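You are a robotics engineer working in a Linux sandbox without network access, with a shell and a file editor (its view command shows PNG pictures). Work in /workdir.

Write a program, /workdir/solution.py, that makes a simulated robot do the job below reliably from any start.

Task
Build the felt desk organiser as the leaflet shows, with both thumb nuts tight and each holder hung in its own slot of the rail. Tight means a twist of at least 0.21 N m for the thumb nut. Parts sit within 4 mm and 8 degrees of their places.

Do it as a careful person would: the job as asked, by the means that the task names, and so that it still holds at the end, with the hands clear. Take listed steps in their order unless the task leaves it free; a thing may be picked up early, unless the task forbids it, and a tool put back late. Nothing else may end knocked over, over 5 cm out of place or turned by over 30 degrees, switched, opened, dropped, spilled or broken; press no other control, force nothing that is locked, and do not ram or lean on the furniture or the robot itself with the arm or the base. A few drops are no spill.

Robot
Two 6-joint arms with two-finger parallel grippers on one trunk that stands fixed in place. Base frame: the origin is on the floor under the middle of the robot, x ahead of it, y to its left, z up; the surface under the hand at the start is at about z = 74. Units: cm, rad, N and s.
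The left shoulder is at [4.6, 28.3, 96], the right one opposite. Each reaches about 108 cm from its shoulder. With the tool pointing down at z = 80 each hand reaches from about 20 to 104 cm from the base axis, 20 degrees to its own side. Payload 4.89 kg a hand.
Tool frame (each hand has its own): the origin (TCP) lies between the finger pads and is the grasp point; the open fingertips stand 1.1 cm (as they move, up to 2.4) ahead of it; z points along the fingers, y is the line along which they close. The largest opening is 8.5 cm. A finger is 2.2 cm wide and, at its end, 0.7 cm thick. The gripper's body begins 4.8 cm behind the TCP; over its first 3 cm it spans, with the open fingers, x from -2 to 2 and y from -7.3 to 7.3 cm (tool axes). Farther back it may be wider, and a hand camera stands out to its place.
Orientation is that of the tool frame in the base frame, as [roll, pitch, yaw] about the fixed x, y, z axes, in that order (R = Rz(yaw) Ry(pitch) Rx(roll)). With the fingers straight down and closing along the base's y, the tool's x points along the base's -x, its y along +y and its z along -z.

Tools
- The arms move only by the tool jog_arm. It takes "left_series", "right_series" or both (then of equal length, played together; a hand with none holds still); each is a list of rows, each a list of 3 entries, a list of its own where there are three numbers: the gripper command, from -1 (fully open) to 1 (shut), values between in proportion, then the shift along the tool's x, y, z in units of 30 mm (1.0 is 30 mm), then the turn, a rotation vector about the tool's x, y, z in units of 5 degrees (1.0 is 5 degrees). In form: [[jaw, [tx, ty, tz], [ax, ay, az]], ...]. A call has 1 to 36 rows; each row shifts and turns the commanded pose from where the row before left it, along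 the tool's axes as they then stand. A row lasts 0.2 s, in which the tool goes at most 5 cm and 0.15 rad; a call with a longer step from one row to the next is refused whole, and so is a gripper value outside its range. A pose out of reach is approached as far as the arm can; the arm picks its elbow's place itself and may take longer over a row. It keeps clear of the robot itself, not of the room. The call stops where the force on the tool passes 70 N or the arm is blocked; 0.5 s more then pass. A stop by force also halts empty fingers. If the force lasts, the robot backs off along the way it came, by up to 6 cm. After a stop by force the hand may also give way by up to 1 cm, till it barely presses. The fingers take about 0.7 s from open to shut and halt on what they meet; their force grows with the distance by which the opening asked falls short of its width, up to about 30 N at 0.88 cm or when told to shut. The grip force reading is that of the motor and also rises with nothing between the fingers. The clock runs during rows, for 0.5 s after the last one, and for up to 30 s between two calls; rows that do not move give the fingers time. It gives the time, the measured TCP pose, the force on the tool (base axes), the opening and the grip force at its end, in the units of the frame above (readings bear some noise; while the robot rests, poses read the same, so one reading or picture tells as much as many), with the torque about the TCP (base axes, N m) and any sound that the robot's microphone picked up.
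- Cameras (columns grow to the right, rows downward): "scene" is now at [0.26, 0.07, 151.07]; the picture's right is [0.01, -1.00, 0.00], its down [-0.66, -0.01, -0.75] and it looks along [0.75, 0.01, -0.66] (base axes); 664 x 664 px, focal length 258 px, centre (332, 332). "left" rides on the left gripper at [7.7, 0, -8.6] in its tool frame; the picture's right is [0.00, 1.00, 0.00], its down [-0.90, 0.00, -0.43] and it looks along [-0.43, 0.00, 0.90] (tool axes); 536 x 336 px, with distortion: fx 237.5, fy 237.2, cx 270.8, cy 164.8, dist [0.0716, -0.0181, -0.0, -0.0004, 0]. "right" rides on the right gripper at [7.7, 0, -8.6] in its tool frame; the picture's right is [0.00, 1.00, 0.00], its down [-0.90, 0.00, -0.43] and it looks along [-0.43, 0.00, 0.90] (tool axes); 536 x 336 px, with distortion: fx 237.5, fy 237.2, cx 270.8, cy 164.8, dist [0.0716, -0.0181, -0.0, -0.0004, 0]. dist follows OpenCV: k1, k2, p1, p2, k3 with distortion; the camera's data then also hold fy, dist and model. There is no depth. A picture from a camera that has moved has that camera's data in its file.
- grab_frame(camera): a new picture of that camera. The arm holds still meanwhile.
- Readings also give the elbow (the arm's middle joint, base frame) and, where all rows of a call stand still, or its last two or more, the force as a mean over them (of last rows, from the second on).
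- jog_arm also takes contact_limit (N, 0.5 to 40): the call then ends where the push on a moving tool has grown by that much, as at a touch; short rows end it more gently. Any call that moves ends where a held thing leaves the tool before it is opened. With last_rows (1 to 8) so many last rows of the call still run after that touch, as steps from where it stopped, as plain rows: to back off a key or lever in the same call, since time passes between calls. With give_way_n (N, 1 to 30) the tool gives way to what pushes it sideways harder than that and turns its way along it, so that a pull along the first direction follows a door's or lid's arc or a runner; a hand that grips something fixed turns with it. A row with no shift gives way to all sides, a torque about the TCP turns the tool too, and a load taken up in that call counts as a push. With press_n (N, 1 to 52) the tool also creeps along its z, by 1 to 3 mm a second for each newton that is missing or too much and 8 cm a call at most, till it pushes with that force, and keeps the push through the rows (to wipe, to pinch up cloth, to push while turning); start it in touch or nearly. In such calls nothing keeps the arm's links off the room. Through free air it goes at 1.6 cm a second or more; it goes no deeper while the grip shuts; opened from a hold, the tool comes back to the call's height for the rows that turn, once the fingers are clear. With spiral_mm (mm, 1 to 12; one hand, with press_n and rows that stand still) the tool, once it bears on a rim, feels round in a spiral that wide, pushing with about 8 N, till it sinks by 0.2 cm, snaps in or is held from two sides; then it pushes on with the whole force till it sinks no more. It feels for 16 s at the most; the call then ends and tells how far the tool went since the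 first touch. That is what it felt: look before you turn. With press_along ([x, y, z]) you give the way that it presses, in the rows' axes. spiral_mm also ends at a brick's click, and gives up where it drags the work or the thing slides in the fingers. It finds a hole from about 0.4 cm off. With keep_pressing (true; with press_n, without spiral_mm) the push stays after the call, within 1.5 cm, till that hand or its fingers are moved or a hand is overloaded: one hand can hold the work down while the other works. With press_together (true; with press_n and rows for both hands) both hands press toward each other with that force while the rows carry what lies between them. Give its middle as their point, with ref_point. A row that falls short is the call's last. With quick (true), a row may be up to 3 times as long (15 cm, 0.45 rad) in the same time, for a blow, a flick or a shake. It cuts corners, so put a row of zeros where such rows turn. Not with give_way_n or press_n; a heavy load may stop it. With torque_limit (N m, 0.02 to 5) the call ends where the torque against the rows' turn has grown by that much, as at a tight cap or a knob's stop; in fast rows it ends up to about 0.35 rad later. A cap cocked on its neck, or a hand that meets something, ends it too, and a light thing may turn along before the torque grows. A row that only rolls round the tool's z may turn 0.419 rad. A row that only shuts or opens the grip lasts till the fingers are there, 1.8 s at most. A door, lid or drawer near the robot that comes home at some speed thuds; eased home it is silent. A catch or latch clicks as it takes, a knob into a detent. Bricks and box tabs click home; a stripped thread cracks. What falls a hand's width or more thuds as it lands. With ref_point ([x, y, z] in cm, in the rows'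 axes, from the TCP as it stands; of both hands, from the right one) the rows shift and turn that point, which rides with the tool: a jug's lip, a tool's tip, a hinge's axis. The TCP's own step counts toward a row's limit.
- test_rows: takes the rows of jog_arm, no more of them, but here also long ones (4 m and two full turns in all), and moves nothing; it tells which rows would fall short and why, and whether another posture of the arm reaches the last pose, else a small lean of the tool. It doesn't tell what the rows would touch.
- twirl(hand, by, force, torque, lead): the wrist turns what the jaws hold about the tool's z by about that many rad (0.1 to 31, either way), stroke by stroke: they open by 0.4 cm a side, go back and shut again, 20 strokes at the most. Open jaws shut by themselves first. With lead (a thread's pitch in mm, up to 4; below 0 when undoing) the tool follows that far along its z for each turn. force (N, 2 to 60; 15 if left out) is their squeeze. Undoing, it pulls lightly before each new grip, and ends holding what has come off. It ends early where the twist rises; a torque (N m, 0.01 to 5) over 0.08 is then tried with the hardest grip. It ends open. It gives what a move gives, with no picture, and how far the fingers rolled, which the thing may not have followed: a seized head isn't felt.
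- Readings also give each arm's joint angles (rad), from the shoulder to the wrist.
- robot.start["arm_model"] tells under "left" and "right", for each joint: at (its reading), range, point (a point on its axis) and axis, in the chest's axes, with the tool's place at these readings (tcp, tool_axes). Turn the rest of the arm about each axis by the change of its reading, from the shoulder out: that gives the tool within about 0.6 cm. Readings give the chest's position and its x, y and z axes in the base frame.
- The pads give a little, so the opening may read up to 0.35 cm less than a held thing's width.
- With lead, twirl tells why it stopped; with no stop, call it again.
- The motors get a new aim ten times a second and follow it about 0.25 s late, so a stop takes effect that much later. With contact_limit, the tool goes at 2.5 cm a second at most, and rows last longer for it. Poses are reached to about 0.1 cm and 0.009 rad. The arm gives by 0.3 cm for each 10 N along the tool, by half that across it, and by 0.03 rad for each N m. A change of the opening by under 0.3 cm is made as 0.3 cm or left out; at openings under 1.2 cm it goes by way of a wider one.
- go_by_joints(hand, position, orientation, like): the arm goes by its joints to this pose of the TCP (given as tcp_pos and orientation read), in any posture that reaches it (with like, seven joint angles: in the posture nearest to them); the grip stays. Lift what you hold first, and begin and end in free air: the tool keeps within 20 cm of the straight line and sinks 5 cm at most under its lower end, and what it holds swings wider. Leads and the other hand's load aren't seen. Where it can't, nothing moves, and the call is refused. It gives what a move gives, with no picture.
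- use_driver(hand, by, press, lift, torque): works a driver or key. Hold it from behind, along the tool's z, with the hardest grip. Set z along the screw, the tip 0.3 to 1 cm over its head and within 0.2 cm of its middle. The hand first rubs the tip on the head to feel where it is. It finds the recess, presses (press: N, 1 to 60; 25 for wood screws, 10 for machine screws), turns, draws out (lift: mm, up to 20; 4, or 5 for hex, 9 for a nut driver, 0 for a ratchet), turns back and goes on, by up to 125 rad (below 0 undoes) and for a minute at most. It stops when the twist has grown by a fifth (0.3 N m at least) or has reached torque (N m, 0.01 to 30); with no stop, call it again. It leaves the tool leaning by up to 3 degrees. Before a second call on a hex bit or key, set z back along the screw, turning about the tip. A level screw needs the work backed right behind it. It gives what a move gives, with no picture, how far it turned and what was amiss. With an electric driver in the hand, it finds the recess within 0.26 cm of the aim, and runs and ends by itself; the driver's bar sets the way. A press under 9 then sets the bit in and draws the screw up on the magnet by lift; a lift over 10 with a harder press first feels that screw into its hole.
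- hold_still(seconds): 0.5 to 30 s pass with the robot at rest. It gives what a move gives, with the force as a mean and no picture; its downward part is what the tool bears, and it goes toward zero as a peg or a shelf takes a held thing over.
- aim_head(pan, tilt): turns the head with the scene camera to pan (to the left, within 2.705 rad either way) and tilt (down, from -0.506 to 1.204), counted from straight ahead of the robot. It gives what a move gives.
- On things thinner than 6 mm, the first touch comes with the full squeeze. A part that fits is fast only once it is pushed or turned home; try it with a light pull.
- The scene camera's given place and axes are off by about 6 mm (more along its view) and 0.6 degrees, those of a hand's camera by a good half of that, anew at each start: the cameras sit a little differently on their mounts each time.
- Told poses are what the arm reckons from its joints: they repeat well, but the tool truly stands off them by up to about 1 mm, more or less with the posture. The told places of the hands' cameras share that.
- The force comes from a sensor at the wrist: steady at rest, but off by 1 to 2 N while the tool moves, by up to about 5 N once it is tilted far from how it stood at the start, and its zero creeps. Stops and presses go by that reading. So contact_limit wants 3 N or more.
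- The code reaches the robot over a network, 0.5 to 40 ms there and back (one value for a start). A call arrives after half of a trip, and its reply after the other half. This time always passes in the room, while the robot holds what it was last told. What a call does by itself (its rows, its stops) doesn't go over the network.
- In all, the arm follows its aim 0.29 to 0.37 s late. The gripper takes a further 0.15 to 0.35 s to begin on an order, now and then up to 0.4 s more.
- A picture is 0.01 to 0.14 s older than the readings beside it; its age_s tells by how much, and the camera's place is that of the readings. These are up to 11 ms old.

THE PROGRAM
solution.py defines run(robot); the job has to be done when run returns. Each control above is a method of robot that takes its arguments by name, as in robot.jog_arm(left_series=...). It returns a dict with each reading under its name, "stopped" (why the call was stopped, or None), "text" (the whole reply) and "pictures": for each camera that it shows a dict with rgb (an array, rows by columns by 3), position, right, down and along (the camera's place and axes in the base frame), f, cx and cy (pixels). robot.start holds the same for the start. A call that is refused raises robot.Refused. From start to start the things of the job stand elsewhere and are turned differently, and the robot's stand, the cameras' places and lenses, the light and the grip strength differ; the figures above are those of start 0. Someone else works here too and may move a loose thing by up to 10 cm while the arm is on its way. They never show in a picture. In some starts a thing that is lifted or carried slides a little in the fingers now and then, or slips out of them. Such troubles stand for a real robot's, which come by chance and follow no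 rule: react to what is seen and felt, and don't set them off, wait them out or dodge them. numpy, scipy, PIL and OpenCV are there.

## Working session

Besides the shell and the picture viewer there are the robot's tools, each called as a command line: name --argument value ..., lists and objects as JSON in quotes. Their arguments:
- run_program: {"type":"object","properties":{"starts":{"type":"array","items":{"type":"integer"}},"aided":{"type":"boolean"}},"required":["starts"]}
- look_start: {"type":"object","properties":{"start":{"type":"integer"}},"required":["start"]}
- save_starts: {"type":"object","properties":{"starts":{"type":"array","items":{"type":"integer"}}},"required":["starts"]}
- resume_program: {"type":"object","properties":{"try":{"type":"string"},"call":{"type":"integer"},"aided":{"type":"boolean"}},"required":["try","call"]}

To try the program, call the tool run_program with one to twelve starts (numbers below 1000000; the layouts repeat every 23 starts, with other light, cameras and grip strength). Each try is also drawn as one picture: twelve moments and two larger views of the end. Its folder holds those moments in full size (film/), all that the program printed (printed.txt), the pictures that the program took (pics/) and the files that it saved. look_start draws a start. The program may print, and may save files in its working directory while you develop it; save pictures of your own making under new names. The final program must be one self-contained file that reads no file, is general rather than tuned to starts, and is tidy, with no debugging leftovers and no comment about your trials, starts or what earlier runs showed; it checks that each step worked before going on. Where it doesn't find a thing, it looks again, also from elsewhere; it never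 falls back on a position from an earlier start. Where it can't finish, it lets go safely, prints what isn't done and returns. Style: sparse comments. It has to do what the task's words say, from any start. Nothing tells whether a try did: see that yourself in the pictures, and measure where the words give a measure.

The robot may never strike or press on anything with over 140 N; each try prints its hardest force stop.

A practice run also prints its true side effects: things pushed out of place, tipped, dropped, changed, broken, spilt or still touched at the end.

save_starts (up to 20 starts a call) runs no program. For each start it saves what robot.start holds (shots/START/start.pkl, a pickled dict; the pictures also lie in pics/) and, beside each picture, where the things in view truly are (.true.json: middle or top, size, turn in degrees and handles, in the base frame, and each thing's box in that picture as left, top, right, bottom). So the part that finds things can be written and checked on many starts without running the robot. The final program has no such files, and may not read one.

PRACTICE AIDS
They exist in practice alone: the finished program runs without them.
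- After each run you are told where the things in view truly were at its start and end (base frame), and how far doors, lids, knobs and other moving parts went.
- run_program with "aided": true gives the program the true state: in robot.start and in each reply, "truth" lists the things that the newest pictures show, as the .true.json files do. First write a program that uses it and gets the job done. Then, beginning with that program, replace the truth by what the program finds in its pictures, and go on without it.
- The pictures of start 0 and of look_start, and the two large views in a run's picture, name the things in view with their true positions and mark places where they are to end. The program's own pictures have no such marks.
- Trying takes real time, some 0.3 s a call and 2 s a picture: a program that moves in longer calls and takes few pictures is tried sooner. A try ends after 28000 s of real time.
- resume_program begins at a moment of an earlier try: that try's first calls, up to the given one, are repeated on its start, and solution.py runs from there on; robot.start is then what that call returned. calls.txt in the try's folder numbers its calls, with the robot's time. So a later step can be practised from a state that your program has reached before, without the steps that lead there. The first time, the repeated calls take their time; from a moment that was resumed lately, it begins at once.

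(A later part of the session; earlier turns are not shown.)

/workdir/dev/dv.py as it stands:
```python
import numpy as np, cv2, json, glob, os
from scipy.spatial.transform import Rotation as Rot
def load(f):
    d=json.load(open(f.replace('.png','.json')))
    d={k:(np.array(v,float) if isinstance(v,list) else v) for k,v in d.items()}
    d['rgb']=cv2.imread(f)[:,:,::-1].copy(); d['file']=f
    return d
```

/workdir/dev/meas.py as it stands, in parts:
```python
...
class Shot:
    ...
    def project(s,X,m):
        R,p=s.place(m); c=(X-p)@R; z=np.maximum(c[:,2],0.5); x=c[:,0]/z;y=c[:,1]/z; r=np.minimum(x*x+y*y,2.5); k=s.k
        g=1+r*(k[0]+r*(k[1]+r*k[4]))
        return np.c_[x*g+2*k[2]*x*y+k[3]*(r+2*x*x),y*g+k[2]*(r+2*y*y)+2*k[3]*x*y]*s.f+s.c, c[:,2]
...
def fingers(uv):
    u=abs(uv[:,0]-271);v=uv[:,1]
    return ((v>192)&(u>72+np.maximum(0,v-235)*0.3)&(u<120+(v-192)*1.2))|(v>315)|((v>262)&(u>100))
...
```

View /workdir/view/a.png

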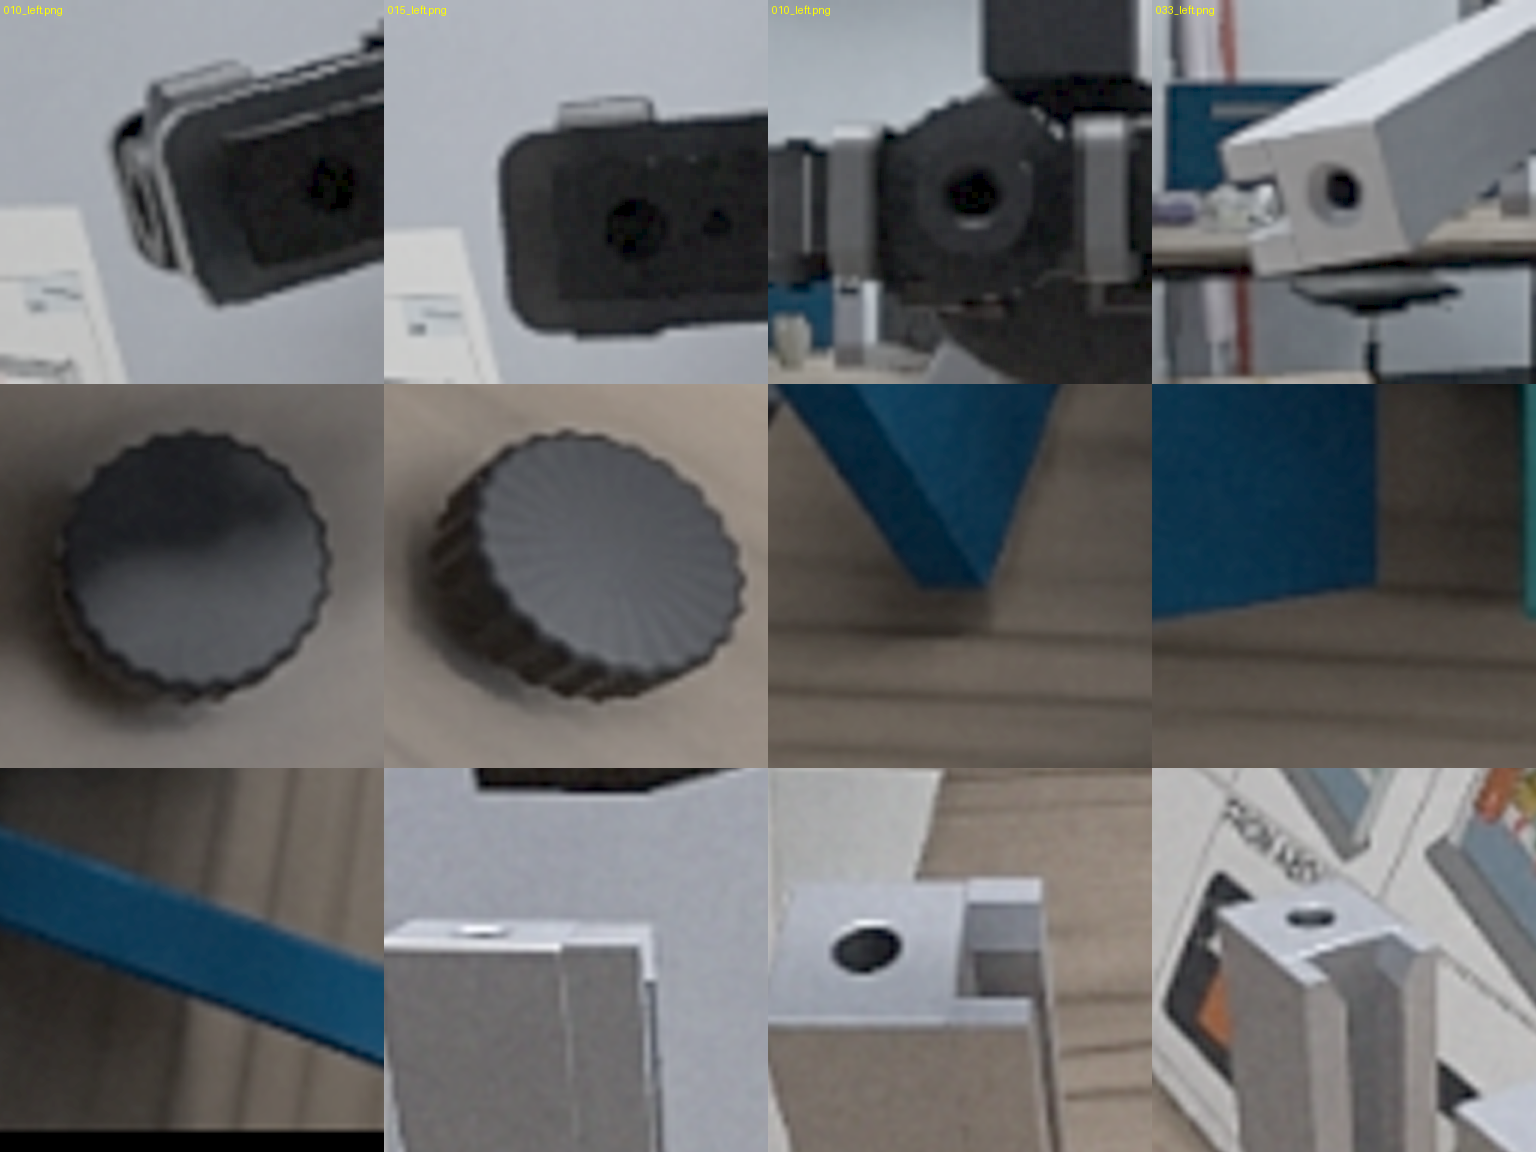

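```bash
cd /workdir
mkdir -p dev/src && cat > dev/src/a_geometry.py <<'EOF'
"""Builds the felt desk organiser. Lengths are in cm, poses are 4x4 matrices in the base frame."""
from itertools import product

import cv2
import numpy as np
from numpy.linalg import inv, norm
from scipy.spatial import ConvexHull
from scipy.spatial.transform import Rotation

TABLE = 74.0
X, Y, Z = EYE = np.eye(3)
DOWN = np.diag([-1.0, 1.0, -1.0])
RNG = np.random.default_rng(0)


# Geometry

def rot(vector):
    vector = np.asarray(vector, float)
    return Rotation.from_rotvec(vector.reshape(-1, 3)).as_matrix().reshape(vector.shape + (3,))


def about(axis, degrees):
    return rot(np.radians(degrees)[..., None] * axis)


def rotvec(R):
    return Rotation.from_matrix(R[..., :3, :3].reshape(-1, 3, 3)).as_rotvec().reshape(R.shape[:-2] + (3,))


def pose(p=(0, 0, 0), R=EYE):
    p = np.asarray(p, float)
    T = np.zeros(np.broadcast_shapes(p.shape[:-1], R.shape[:-2]) + (4, 4))
    T[..., :3, :3], T[..., :3, 3], T[..., 3, 3] = R, p, 1
    return T


def carry(T, points):
    return points @ T[..., :3, :3].swapaxes(-1, -2) + T[..., None, :3, 3]


def place(T, point):
    return T[..., :3, :3] @ np.asarray(point, float) + T[..., :3, 3]


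def unit(v):
    return v / np.maximum(norm(v, axis=-1, keepdims=True), 1e-9)


def dot(a, b):
    return (a * b).sum(-1)


def nudged(T, step, pivot):
    """T shifted by step[:3] and turned by step[3:] about a point, all in base axes."""
    R = rot(step[..., 3:])
    return pose(pivot + step[..., :3] - (R @ pivot[..., None])[..., 0], R) @ T


def apart(A, B, point=(0, 0, 0)):
    """Distance at a point and angle in degrees between two poses."""
    return norm(place(A, point) - place(B, point), axis=-1), np.degrees(norm(rotvec(inv(A) @ B), axis=-1))


class Solids:
    """Rounded boxes: poses (..., n, 4, 4) and sizes (..., n, 4), three half lengths and a radius."""

    def __init__(self, T, size):
        self.T, self.size = T, size

    @classmethod
    def boxes(cls, rows):
        rows = np.array([list(r) + [0] * (7 - len(r)) for r in rows], float).reshape(-1, 7)
        low, high, radius = rows[:, 0:6:2], rows[:, 1:6:2], rows[:, 6:]
        return cls(pose((low + high) / 2), np.c_[(high - low) / 2 - radius, radius])

    @classmethod
    def join(cls, groups):
        groups = list(groups)
        batch = np.broadcast_shapes(*(g.T.shape[:-3] for g in groups))
        return cls(np.concatenate([np.broadcast_to(g.T, batch + g.T.shape[-3:]) for g in groups], -3),
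                   np.concatenate([np.broadcast_to(g.size, batch + g.size.shape[-2:]) for g in groups], -2))

    def __add__(self, other):
        return Solids.join([self, other])

    def __getitem__(self, which):
        return Solids(self.T[..., which, :, :], self.size[..., which, :])

    def at(self, T):
        return Solids(T[..., None, :, :] @ self.T, self.size)

    def flat(self):
        return Solids(self.T.reshape(-1, 4, 4), np.broadcast_to(self.size, self.T.shape[:-2] + (4,)).reshape(-1, 4))

    def corners(self):
        signs = np.array(list(product((-1, 1), repeat=3)))
        return carry(self.T, signs * (self.size[..., None, :3] + self.size[..., None, 3:]))

    def lowest(self):
        return (self.T[..., 2, 3] - dot(abs(self.T[..., 2, :3]), self.size[..., :3]) - self.size[..., 3]).min(-1)

    def gap(self, fixed, far=3.0):
        """Clearance to fixed solids for each pose of this batch, by separating axes."""
        own = self.flat()
        turn, half = fixed.T[:, :3, :3], fixed.size[:, :3]
        centre = (own.T[None, :, :3, 3] - fixed.T[:, None, :3, 3]) @ turn
        outside = centre - np.clip(centre, -half[:, None], half[:, None])
        reach = norm(own.size[:, :3], axis=1) + own.size[:, 3] + fixed.size[:, 3:] + far
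        j, i = np.nonzero(dot(outside, outside) < reach ** 2)
        sides = own.T[i, :3, :3].swapaxes(1, 2) @ turn[j]
        crossed = np.cross(EYE[None, :, None], sides[:, None]).reshape(-1, 9, 3)
        axes = np.concatenate([np.broadcast_to(EYE, sides.shape), sides, crossed, outside[j, i][:, None]], 1)
        length = norm(axes, axis=2)
        space = (abs(axes @ centre[j, i][..., None]) - abs(axes) @ half[j][..., None]
                 - abs(axes @ sides.swapaxes(1, 2)) @ own.size[i, :3, None])[..., 0]
        space = np.where(length > 1e-4, space / np.maximum(length, 1e-4), -np.inf).max(1)
        result = np.full(len(own.T), float(far))
        np.minimum.at(result, i, space - own.size[i, 3] - fixed.size[j, 3])
        return result.reshape(self.T.shape[:-2]).min(-1)

    def hide(self, points, eye, grow=-0.04):
        """Which points are out of the eye's sight."""
        turn, half = self.T[:, :3, :3], self.size[:, :3] + 0.75 * self.size[:, 3:] + grow
        mid = points.mean(0)
        way = unit(mid - eye)
        along = np.clip((self.T[:, :3, 3] - eye) @ way, 0, norm(mid - eye))
        off = norm(self.T[:, :3, 3] - eye - along[:, None] * way, axis=1)
        near = off < norm(half, axis=1) + norm(points - mid, axis=1).max()
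        turn, half, centre = turn[near], half[near][:, None], self.T[near][:, None, :3, 3]
        start = (eye - centre) @ turn
        ray = (points - eye) @ turn
        ray[abs(ray) < 1e-9] = 1e-9
        middle, spread = -start / ray, abs(half / ray)
        a, b = middle - spread, middle + spread
        enter = np.maximum(np.maximum(a[..., 0], a[..., 1]), a[..., 2])
        leave = np.minimum(np.minimum(b[..., 0], b[..., 1]), b[..., 2])
        return ((leave > np.maximum(enter, 0)) & (enter < 1)).any(0)


def tip_ahead(width):
    return np.sqrt(32.5 - (width / 2 - 0.6) ** 2) - 3.27


def hand_solids(width):
    """The gripper at an opening, in the tool frame: fingers, knuckles, body, and the camera last."""
    w, t = width / 2, tip_ahead(width)
    sides = [(1.1, w, w + 0.8, t - 1.0, t), (1.1, w, w + 1.4, t - 3.9, t - 1.0),
             (2.0, w, max(w + 3.0, 4.6), -4.8, t - 3.8)]
    rows = [(-x, x, *sorted((s * a, s * b)), low, high) for x, a, b, low, high in sides for s in (-1, 1)]
    span = 6.5 + 0.1 * width
    return Solids.boxes(rows + [(-2, 2, -span, span, -9.5, -4.8), (-3.8, 3.8, -3.8, 3.8, -16, -7.6, 2.6),
                                (-5.3, -2.5, -2, 2, -12.8, -9.1), (3, 10.1, -2.4, 2.4, -13.2, -8.5)])
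EOF
cat > dev/src/b_parts.py <<'EOF'


# Parts. An edge sample is a point, its tangent and, on a cylinder's outline, a signed radius.

ROD, PLATE, RIB, POST_TOP, ROD_TOP = 15.55, 0.8, 1.4, 16.1, 18.0


def line(a, b, radius=0.0):
    a, b = np.array(a, float), np.array(b, float)
    length = norm(b - a)
    n = int(np.ceil(min(length / 0.3, 3 + length / 0.9)))
    points = a + (np.arange(n)[:, None] + 1) / (n + 1) * (b - a)
    return np.vstack([np.c_[points, np.tile([*unit(b - a), r], (n, 1))] for r in {radius, -radius}])


def ring(x, y, z, radius, n=10):
    a = np.arange(n) * 2 * np.pi / n
    c, s, o = np.cos(a), np.sin(a), np.zeros(n)
    return np.c_[x + radius * c, y + radius * s, o + z, -s, c, o, o]


def rim(x0, x1, y0, y1, z, corner=0.0):
    return np.vstack([line((x0 + corner, y, z), (x1 - corner, y, z)) for y in (y0, y1)]
                     + [line((x, y0 + corner, z), (x, y1 - corner, z)) for x in (x0, x1)])


def block(x0, x1, y0, y1, z0, z1, corner=0.0):
    uprights = [line((x, y, z0), (x, y, z1), corner)
                for x in (x0 + corner, x1 - corner) for y in (y0 + corner, y1 - corner)]
    return np.vstack([rim(x0, x1, y0, y1, z, corner) for z in (z0, z1)] + uprights)


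def chain(*points):
    return np.vstack([line(a, b) for a, b in zip(points, points[1:])])


class Shape:
    """A kind of part. A grip is (closing axis, its two faces, where the pads may bear, where to aim them)."""

    def __init__(self, colour, boxes, edges, grips=(), twins=()):
        self.colour, self.grips = colour, grips
        self.solids = Solids.boxes(boxes)
        self.edges = np.vstack(edges)
        self.corners = self.solids.corners().reshape(-1, 3)
        self.half = self.solids.size[:, :3] + self.solids.size[:, 3:]
        self.weight_at = np.average(self.solids.T[:, :3, 3], 0, self.half.prod(1))
        bulk = self.solids[self.half.prod(1) > 0.1 * self.half.prod(1).max()].corners().reshape(-1, 3)
        self.middle = (bulk.min(0) + bulk.max(0)) / 2
        self.radius = norm(self.corners - self.middle, axis=1).max()
        self.twins = self.turned([EYE, *twins])
        self.rests = self.resting_poses()

    def turned(self, rotations):
        R = np.array(rotations)
        return pose(self.middle - R @ self.middle, R)

    def resting_poses(self):
        """The ways it can lie on a level top, the upright one first."""
        hull = ConvexHull(self.corners)
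        planes = np.unique(hull.equations.round(3), axis=0)
        rests = []
        for plane in sorted(planes, key=lambda p: p[2]):
            up = -unit(plane[:3])
            if any((self.twins[:, :3, :3] @ T[2, :3] @ up).max() > 0.999 for T in rests):
                continue
            T = pose(R=Rotation.align_vectors([Z], [up])[0].as_matrix())
            points = carry(T, self.corners)
            T[:3, 3] = -np.r_[place(T, self.middle)[:2], points[:, 2].min()]
            points, weight = carry(T, self.corners), place(T, self.weight_at)
            foot = ConvexHull(points[points[:, 2] < 0.03, :2]).equations
            if -(foot @ np.r_[weight[:2], 1]).max() > 0.1 * weight[2]:
                rests.append(T)
        return np.array(rests)


HALF_TURNS = [about(axis, 180) for axis in EYE]


def base_shape():
    plate, rib = (-17.25, 17.25, -6.83, 3.15, 0, PLATE), (-14.5, 14.5, -0.43, 0.43, PLATE, RIB)
    rods = [(x - 0.3, x + 0.3, -0.3, 0.3, PLATE - 0.3, ROD_TOP, 0.3) for x in (-ROD, ROD)]
    edges = [block(*plate, 1.0), block(*rib)] + [line((x, 0, PLATE + 0.3), (x, 0, 17), 0.29) for x in (-ROD, ROD)]
    return Shape("dark", [plate, rib] + rods, edges)


def post_shape():
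    h = POST_TOP - PLATE
    edges = [ring(0, 0, h, 0.35), ring(0, 0, 0, 0.55)]
    for z, w in ((0, 0.5), (h, 0.73)):
        corners = [(1, w), (1.8, w), (1.8, 1.1), (-1, 1.1), (-1, -1.1), (1.8, -1.1), (1.8, -w), (1, -w), (1, w)]
        edges.append(chain(*[(x, y, z) for x, y in corners]))
    for s in (-1, 1):
        edges += [line((x, s * 1.1, 0), (x, s * 1.1, h)) for x in (-1, 1.8)]
        edges.append(chain((1.8, s * 0.5, 0), (1.8, s * 0.5, h - 0.8), (1.8, s * 0.73, h)))
    heights = (13.5, 11.5, 8.5)
    grips = [(1, (-1.1, 1.1), [(-1, 1.8, 0, h)], [(0.3, z) for z in heights]),
             (0, (-1.0, 1.8), [(-1.1, 1.1, 0, h)], [(0, z) for z in heights])]
    return Shape("metal", [(-1, 1, -1.1, 1.1, 0, h), (1, 1.8, 0.55, 1.1, 0, h), (1, 1.8, -1.1, -0.55, 0, h)],
                 edges, grips)


ALONG = (0, -3, 3, -7, 7)


def panel_shape(colour, h):
    box = (-14.4, 14.4, -0.45, 0.45, 0, h)
    grips = [(1, (-0.45, 0.45), [(-14.4, 14.4, 0, h)], list(product(ALONG, (1.8, h - 1.8)))),
             (2, (0, h), [(-14.4, 14.4, -0.45, 0.45)], list(product(ALONG, [0])))]
    return Shape(colour, [box], [block(*box)], grips, HALF_TURNS)


def bar_shape():
    box = (-16.7, 16.7, -1.1, 1.1, 0, 1)
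    holes = [ring(x, 0, z, 0.37) for x in (-ROD, ROD) for z in (-0.001, 1.001)]
    grips = [(1, (-1.1, 1.1), [(-16.7, 16.7, 0, 1)], list(product(ALONG, [0.5]))),
             (2, (0, 1), [(-16.7, 16.7, -1.1, 1.1)], list(product(ALONG, [0])))]
    return Shape("white", [box], [block(*box)] + holes, grips, HALF_TURNS)


SLOTS = {"pen cup": -9.9, "clip dish": -3.3, "marker pocket": 3.3, "cable hook": 9.9}


def rail_shape():
    edges = [line((-14.2, 0.45, 0), (14.2, 0.45, 0)), line((-14.2, -0.45, 0), (14.2, -0.45, 0)),
             line((-13.4, -1.2, 0.5), (13.4, -1.2, 0.5)), line((-13.4, -1.2, 2.4), (13.4, -1.2, 2.4)),
             line((-14.4, 0.45, 2.4), (14.4, 0.45, 2.4))]
    for s in (-1, 1):
        corners = [(s * 14.4, 0.45), (s * 14.4, -0.45), (s * 13.4, -0.45), (s * 13.4, -1.2)]
        edges += [chain(*[(x, y, 2.4) for x, y in corners])] + [line((x, y, 0.35), (x, y, 2.4)) for x, y in corners]
    edges += [rim(x - 1.5, x + 1.5, -0.95, -0.45, z) for x in SLOTS.values() for z in (0.35, 2.4)]
    grips = [(1, (-1.2, 0.45), [(-13.4, 13.4, 0.5, 2.4)], list(product(ALONG, [1.3]))),
             (2, (0, 2.4), [(-14.4, 14.4, -0.45, 0.45)], list(product(ALONG, [0])))]
    return Shape("metal", [(-14.4, 14.4, -0.45, 0.45, 0, 2.4), (-13.4, 13.4, -1.2, -0.45, 0.35, 2.4)], edges, grips)


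def nut_shape():
    edges = [ring(0, 0, 1.6, 1.35, 24), ring(0, 0, 0.5, 1.37, 24), ring(0, 0, 0, 0.8, 12), ring(0, 0, -0.001, 0.38, 8),
             line((0, 0, 0.5), (0, 0, 1.6), 1.38), line((0, 0, 0), (0, 0, 0.5), 0.8)]
    shape = Shape("dark", [(-1.4, 1.4, -1.4, 1.4, 0.5, 1.6, 0.55), (-0.8, 0.8, -0.8, 0.8, 0, 0.8, 0.4)], edges,
                  [(1, (-1.4, 1.4), [(-0.8, 0.8, 0.5, 1.6)], [(0, 0.8)])], about(Z, np.arange(15, 360, 15)))
    shape.rests = pose([(0, 0, 0), (0, 0, 1.6), (-1.05, 0, 1.38)], about(Y, np.array([0, 180, 90])))
    return shape


def hanger(h):
    """The bridge and tongue on a holder's back."""
    boxes = [(-1.2, 1.2, 0, 0.74, h - 0.3, h), (-1.2, 1.2, 0.43, 0.74, h - 1.55, h)]
    return boxes, [block(*boxes[1])] + [line((x, 0, h), (x, 0.43, h)) for x in (-1.2, 1.2)]


def holder_shape(colour, d, h):
    boxes, edges = hanger(h)
    boxes += [(-2.05, 2.05, -0.2, 0, 0, h), (-2.05, 2.05, -d, 0.2 - d, 0, h), (-2.2, 2.2, 0.1 - d, -0.1, 0, 0.2),
              (-2.3, -2.1, 0.25 - d, -0.25, 0, h), (2.1, 2.3, 0.25 - d, -0.25, 0, h)]
    outer = block(-2.29, 2.29, -d, 0, 0, h, 0.4)
    edges += [outer[(outer[:, 1] < -0.01) | (outer[:, 2] < h - 0.01) | (abs(outer[:, 0]) > 1.2)],
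              rim(-2.1, 2.1, 0.19 - d, -0.19, h, 0.3)]
    aims = [(y, z) for y in (-d / 2, -2.1) for z in (h - 1.5, h / 2, 1.3)]
    grips = [(0, (-2.3, 2.3), [(0.3 - d, -0.3, 0, h)], aims),
             (1, (-d, 0), [(-2, 2, 0, h - 1.6)], [(x, z) for x in (-1, 0, 1) for z in (0.8, h / 2 - 0.6)]),
             (1, (-d, 0.74), [(-1.2, 1.2, h - 1.55, h)], [(0, h - 1.2)])]
    return Shape(colour, boxes, edges, grips)


def hook_shape():
    w, d, t, h = 1.39, 3.33, 0.37, 5.0
    boxes, edges = hanger(h)
    walls = [(-t, 0, 0, h), (-d, 0, 0, 0.55), (-d, t - d, 0, 2.3)]
    profile = [(0, 0), (0, h), (-t, h), (-t, 0.55), (t - d, 0.55), (t - d, 2.3), (-d, 2.3), (-d, 0), (0, 0)]
    edges += [chain(*[(x, y, z) for y, z in profile]) for x in (-w, w)]
    edges += [line((-w, y, z), (w, y, z)) for y, z in profile[2:]]
    grips = [(0, (-w, w), walls, [(-2.4, 0.7), (-1.7, 1.0), (-0.9, 0.8), (-0.2, 2.5)]),
             (1, (-d, 0), [(-w, w, 0, 2.3)], [(0, 1.2)])]
    return Shape("red", boxes + [(-w, w, *wall) for wall in walls], edges, grips)


def fixture_shape(boxes):
    return Shape("wood", boxes, [block(*box) for box in boxes])


def leaflet_shape():
    board = (-21, 21, 0, 0.4, 0, 29.7)
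    shape = Shape("white", [board], [block(*board)])
    shape.rests = pose(R=about(X, -27))[None]
    return shape


POST, NUT = post_shape(), nut_shape()
SHAPES = {"base": base_shape(), "wide panel": panel_shape("blue", 7.2), "narrow panel": panel_shape("teal", 5.0),
          "pen cup": holder_shape("orange", 4.15, 7.5), "clip dish": holder_shape("yellow", 3.95, 3.2),
          "marker pocket": holder_shape("green", 2.78, 5.5), "cable hook": hook_shape(), "top bar": bar_shape(),
          "rail": rail_shape(), "first post": POST, "second post": POST, "first nut": NUT, "second nut": NUT}
LEAFLET = leaflet_shape()
PEG_HOLDER = fixture_shape([(-5.5, 5.5, -3, 3, 0, 1.8)] + [(x - .3, x + .3, -.3, .3, 1.8, 4.1) for x in (-3.25, 3.25)])
SLOTTED_HOLDER = fixture_shape([(x - 1.5, x + 1.5, -6.4, 6.2, 0, 2.2) for x in (-6, 6)])


class Thing:
    """A part or fixture with its believed pose; parent is the base once it is mounted."""

    def __init__(self, name, shape, T=None):
        self.name, self.shape, self.T = name, shape, T
        self.parent = None

    def solids(self):
        return self.shape.solids.at(self.T)

    def centre(self):
        return place(self.T, self.shape.middle)
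EOF
cat > dev/build.sh <<'EOF'
#!/bin/sh
cat /workdir/dev/src/[a-y]_*.py > /workdir/dev/sol.py
EOF
chmod +x dev/build.sh; dev/build.sh; cd dev; python - <<'EOF'
import time;t=time.time()
from sol import *
print(time.time()-t)
for n,s in SHAPES.items(): print(n,len(s.edges),s.middle.round(2),[T[2,:3].round(2).tolist() for T in s.rests])
import json,glob
print({json.dumps(t['foot_top_z']) for f in glob.glob('../shots/*/pics/000_scene.true.json') for t in json.load(open(f))['things'] if t['name']=='organiser base'})
EOF
```

```text
0.5596163272857666
base 480 [ 0.   -1.84  0.4 ] [[0.0, 0.0, 1.0], [-0.0, -0.99, -0.16], [0.0, 0.93, -0.35]]
wide panel 196 [0.  0.  3.6] [[0.0, 0.0, 1.0], [0.0, 1.0, 0.0]]
narrow panel 188 [0.  0.  2.5] [[0.0, 0.0, 1.0], [0.0, 1.0, 0.0]]
pen cup 234 [ 0.   -1.7   3.75] [[0.0, 0.0, 1.0], [-0.0, -0.99, 0.12], [1.0, 0.0, 0.0], [0.64, -0.77, -0.0], [0.0, 1.0, 0.0], [-0.64, -0.77, -0.0], [-1.0, 0.0, 0.0], [0.0, 0.0, -1.0]]
clip dish 194 [ 0.  -1.6  1.6] [[0.0, 0.0, 1.0], [-0.0, -0.91, 0.41], [1.0, 0.0, 0.0], [0.64, -0.77, -0.0], [0.0, 1.0, 0.0], [-0.64, -0.77, -0.0], [-1.0, 0.0, 0.0], [0.0, 0.0, -1.0]]
marker pocket 210 [ 0.   -1.02  2.75] [[0.0, 0.0, 1.0], [-0.0, -0.98, 0.18], [1.0, 0.0, 0.0], [0.0, 1.0, 0.0], [-1.0, 0.0, 0.0], [0.0, 0.0, -1.0]]
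cable hook 195 [ 0.  -1.3  2.5] [[0.0, 0.0, 1.0], [-0.0, -0.98, 0.21], [1.0, 0.0, 0.0], [0.0, 1.0, 0.0], [-1.0, 0.0, 0.0], [0.0, 0.67, -0.74]]
top bar 244 [0.  0.  0.5] [[0.0, 0.0, 1.0], [0.0, 1.0, 0.0]]
rail 383 [ 0.   -0.38  1.2 ] [[0.0, 0.42, 0.91], [0.0, 1.0, 0.0], [-0.0, -1.0, 0.0], [0.0, 0.0, -1.0]]
first post 217 [0.   0.   7.65] [[0.0, 0.0, 1.0], [1.0, 0.0, 0.0], [0.0, 1.0, 0.0], [-0.0, -1.0, 0.0], [-1.0, 0.0, 0.0], [0.0, 0.0, -1.0]]
second post 217 [0.   0.   7.65] [[0.0, 0.0, 1.0], [1.0, 0.0, 0.0], [0.0, 1.0, 0.0], [-0.0, -1.0, 0.0], [-1.0, 0.0, 0.0], [0.0, 0.0, -1.0]]
first nut 80 [0.  0.  0.8] [[0.0, 0.0, 1.0], [-0.0, 0.0, -1.0], [-1.0, 0.0, 0.0]]
second nut 80 [0.  0.  0.8] [[0.0, 0.0, 1.0], [-0.0, 0.0, -1.0], [-1.0, 0.0, 0.0]]
{'[74.0, 92.1]'}
```

```bash
cd /workdir/dev && sed -i 's/> 0.1 \* weight\[2\]/> 0.06 * weight[2]/; s/self.half.prod(1) > 0.1 \* self/self.half.prod(1) > 0.03 * self/' src/b_parts.py && ./build.sh && cat > data.py <<'EOF'
import json,glob,sys,os,pickle,time
sys.path.insert(0,'/workdir/dev')
from dv import load
import sol
from sol import *
TN={'organiser base':('base',(0,-1.85,9.05)),'wide felt panel':('wide panel',(0,0,3.6)),'narrow felt panel':('narrow panel',(0,0,2.5)),'slotted rail':('rail',(0,-.38,1.2)),'top bar':('top bar',(0,0,.5)),
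 'pen cup':('pen cup',(0,-1.7,3.75)),'clip dish':('clip dish',(0,-1.6,1.6)),'marker pocket':('marker pocket',(0,-1.02,2.75)),'cable hook':('cable hook',(0,-1.3,2.5)),'grooved post':('post',(.4,0,7.65)),'thumb nut':('nut',(0,0,.8)),
 'peg holder':('peg holder',(0,0,2.05)),'slotted holder':('slotted holder',(0,0,1.1))}
def truth_things(things):
    out={}
    for t in things:
        if t['name'] not in TN: continue
        n,c=TN[t['name']]
        if n in('post','nut'): n=('second ' if 'first '+n in out else 'first ')+n
        R=about(Z,t['yaw']+(90 if n=='slotted holder' else 0)); T=pose(np.array(t['centre'])-R@c,R); T[2,3]=t['foot_top_z'][0]; out[n]=T
    return out
def truth(k):
    out={}
    for cam in('scene','left','right'):
        for n,T in truth_things(json.load(open(f'/workdir/shots/{k%23}/pics/000_{cam}.true.json'))['things']).items(): out.setdefault(n,T)
    return out
def pics(d,skip0=True):
    return [(f[:-4].split('_')[-1],load(f)) for f in sorted(glob.glob(d+'/pics/*.png')) if 'scene' not in f and not(skip0 and '/000_' in f)]
def grid(ims,cols,out):
    ims=list(ims)
    while len(ims)%cols: ims.append(ims[0]*0)
    cv2.imwrite(out,np.vstack([np.hstack(ims[i:i+cols]) for i in range(0,len(ims),cols)])[:,:,::-1])
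EOF
cat > col.py <<'EOF'
from data import *
from meas import Shot as S0, fingers
import collections
acc=collections.defaultdict(list); tabs=[]
def surf(sh,n=400):
    s=sh.solids; i=RNG.choice(len(sh.half),n,p=(a:=sh.half.prod(1)**.67)/a.sum()); u=RNG.uniform(-1,1,(n,3)); h=sh.half[i]
    return s.T[i,:3,3]+u*np.maximum(h-.35,0),i
for k in (1,3,5,7,10,11,12,17,18,21):
    tr=truth(k); row=[]
    for name,p in pics(f'/workdir/runs/007_start{k}'):
        s=S0(p,name); m=np.zeros(6); img=cv2.GaussianBlur(s.img,(0,0),0.7)
        def get(Xs):
            uv,z=s.project(Xs,m); ok=(z>3)&(uv[:,0]>2)&(uv[:,0]<533)&(uv[:,1]>2)&(uv[:,1]<333)&~fingers(uv)
            return img[uv[ok,1].round().astype(int),uv[ok,0].round().astype(int)],ok
        t,_=get(np.c_[RNG.uniform(65,102,1500),RNG.uniform(-55,25,1500),np.full(1500,74)])
        if len(t)<100: continue
        ref=np.median(t,0); row.append(ref.round().astype(int).tolist())
        acc['table'].append(np.log((t+4)/(ref+4))[:150])
        for n,T in tr.items():
            if n not in SHAPES: continue
            sh=SHAPES[n]; P,i=surf(sh)
            if sh.colour in('metal','white') : P[:,2]=sh.corners[:,2].max()
            if 'post' in n: P=P[norm(P[:,:2],axis=1)>.6]
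            if n=='base': P=P[i==0]
            P=carry(T,P); oth=Solids.join([SHAPES[o].solids.at(U) for o,U in tr.items() if o!=n and o in SHAPES])
            c,_=get(P[~oth.hide(P,s.p0,.3)]) if (~oth.hide(P,s.p0,.3)).any() else ([],0)
            if len(c): acc[n.split()[-1] if 'first' in n or 'second' in n else n].append(np.log((c+4)/(ref+4))[:100])
    print(k,row[:8])
im=np.full((800,1500,3),255,np.uint8)
cols={'table':(150,110,70),'base':(0,0,0),'nut':(90,0,120),'wide panel':(0,0,255),'narrow panel':(0,170,170),'pen cup':(255,128,0),'clip dish':(200,200,0),'marker pocket':(0,160,0),'cable hook':(255,0,0),'top bar':(255,0,255),'rail':(120,120,120),'post':(120,180,255)}
for n,v in acc.items():
    v=np.vstack(v); f=np.c_[v[:,0]-v[:,1],v[:,2]-v[:,1],v.mean(1)]
    print(n,len(f),[np.percentile(f[:,j],[5,25,50,75,95]).round(2).tolist() for j in range(3)])
    for a,b,l in f[RNG.choice(len(f),1500)]:
        cv2.circle(im,(int(450+a*200),int(350-b*200)),1,cols[n],-1); cv2.circle(im,(int(1150+(b-a)*250),int(300-l*250)),1,cols[n],-1)
cv2.imwrite('/workdir/view/a.png',im[:,:,::-1])
EOF
python col.py
```

```text
1 [[112, 95, 82], [102, 83, 68], [93, 79, 67], [112, 90, 74], [95, 84, 73], [95, 77, 63], [100, 86, 73], [91, 74, 60]]
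3 [[111, 94, 80], [131, 108, 88], [112, 95, 80], [119, 97, 79], [114, 97, 84], [119, 98, 81], [114, 97, 83], [108, 88, 73]]
5 [[107, 94, 79], [118, 100, 81], [108, 94, 78], [122, 103, 83], [109, 95, 78], [121, 103, 84], [95, 83, 69], [116, 98, 80]]
7 [[125, 113, 105], [109, 92, 83], [125, 113, 103], [104, 86, 78], [115, 104, 96], [97, 82, 73], [116, 105, 97], [103, 88, 79]]
10 [[132, 117, 101], [124, 111, 95], [130, 116, 101], [141, 126, 107], [111, 98, 86], [112, 100, 88], [127, 113, 98], [123, 109, 93]]
11 [[116, 100, 82], [118, 104, 85], [111, 96, 79], [120, 105, 85], [112, 98, 81], [111, 98, 81], [117, 100, 82], [113, 99, 80]]
12 [[103, 92, 79], [121, 102, 87], [97, 87, 74], [108, 91, 77], [107, 96, 81], [114, 96, 82], [106, 94, 80], [87, 73, 61]]
17 [[110, 93, 78], [114, 95, 76], [97, 83, 68], [107, 87, 70], [103, 87, 73], [99, 82, 66], [92, 76, 63], [93, 77, 62]]
18 [[85, 82, 75], [106, 98, 83], [92, 90, 82], [98, 91, 76], [81, 78, 71], [93, 87, 74], [84, 82, 75], [95, 89, 74]]
21 [[117, 104, 91], [106, 93, 80], [111, 98, 84], [107, 93, 79], [111, 100, 86], [106, 92, 78], [98, 87, 75], [99, 87, 73]]
table 21000 [[-0.16, -0.04, -0.01, 0.01, 0.09], [-0.22, -0.01, 0.01, 0.05, 0.2], [-0.82, -0.27, -0.0, 0.12, 0.28]]
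base 12535 [[-0.18, -0.16, -0.15, -0.13, -0.1], [0.14, 0.17, 0.19, 0.2, 0.23], [-0.94, -0.69, -0.56, -0.45, -0.27]]
wide panel 4956 [[-1.66, -1.49, -1.32, -1.08, -0.43], [0.4, 0.56, 0.58, 0.62, 0.7], [-2.01, -1.64, -1.29, -0.96, -0.61]]
narrow panel 6604 [[-1.66, -1.48, -1.39, -1.15, -0.56], [0.09, 0.13, 0.14, 0.17, 0.32], [-2.18, -1.18, -0.84, -0.6, -0.27]]
rail 8420 [[-0.33, -0.16, -0.14, -0.12, -0.03], [0.03, 0.15, 0.17, 0.19, 0.2], [-0.57, -0.07, 0.18, 0.48, 0.85]]
top bar 10732 [[-0.15, -0.14, -0.13, -0.12, -0.08], [0.1, 0.13, 0.14, 0.15, 0.16], [-0.01, 0.47, 0.58, 0.65, 0.73]]
clip dish 10887 [[0.01, 0.04, 0.06, 0.1, 0.16], [-2.11, -1.5, -1.03, -0.66, -0.26], [-1.37, -0.87, -0.47, -0.15, 0.18]]
marker pocket 11326 [[-1.18, -0.82, -0.71, -0.56, -0.17], [-0.75, -0.54, -0.48, -0.36, -0.13], [-1.73, -1.08, -0.77, -0.44, -0.01]]
cable hook 10166 [[0.17, 0.57, 0.74, 0.91, 1.21], [-0.12, -0.03, 0.04, 0.09, 0.13], [-1.42, -0.95, -0.5, -0.23, 0.0]]
post 9069 [[-0.16, -0.15, -0.14, -0.08, 0.0], [0.01, 0.12, 0.18, 0.19, 0.21], [-0.25, 0.1, 0.43, 0.64, 0.86]]
pen cup 10509 [[0.16, 0.44, 0.53, 0.58, 0.85], [-1.32, -1.01, -0.78, -0.46, -0.07], [-1.68, -1.05, -0.71, -0.43, 0.03]]
nut 15644 [[-0.16, -0.14, -0.13, -0.1, -0.02], [0.03, 0.14, 0.17, 0.19, 0.21], [-1.37, -0.76, -0.6, -0.4, -0.17]]
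```

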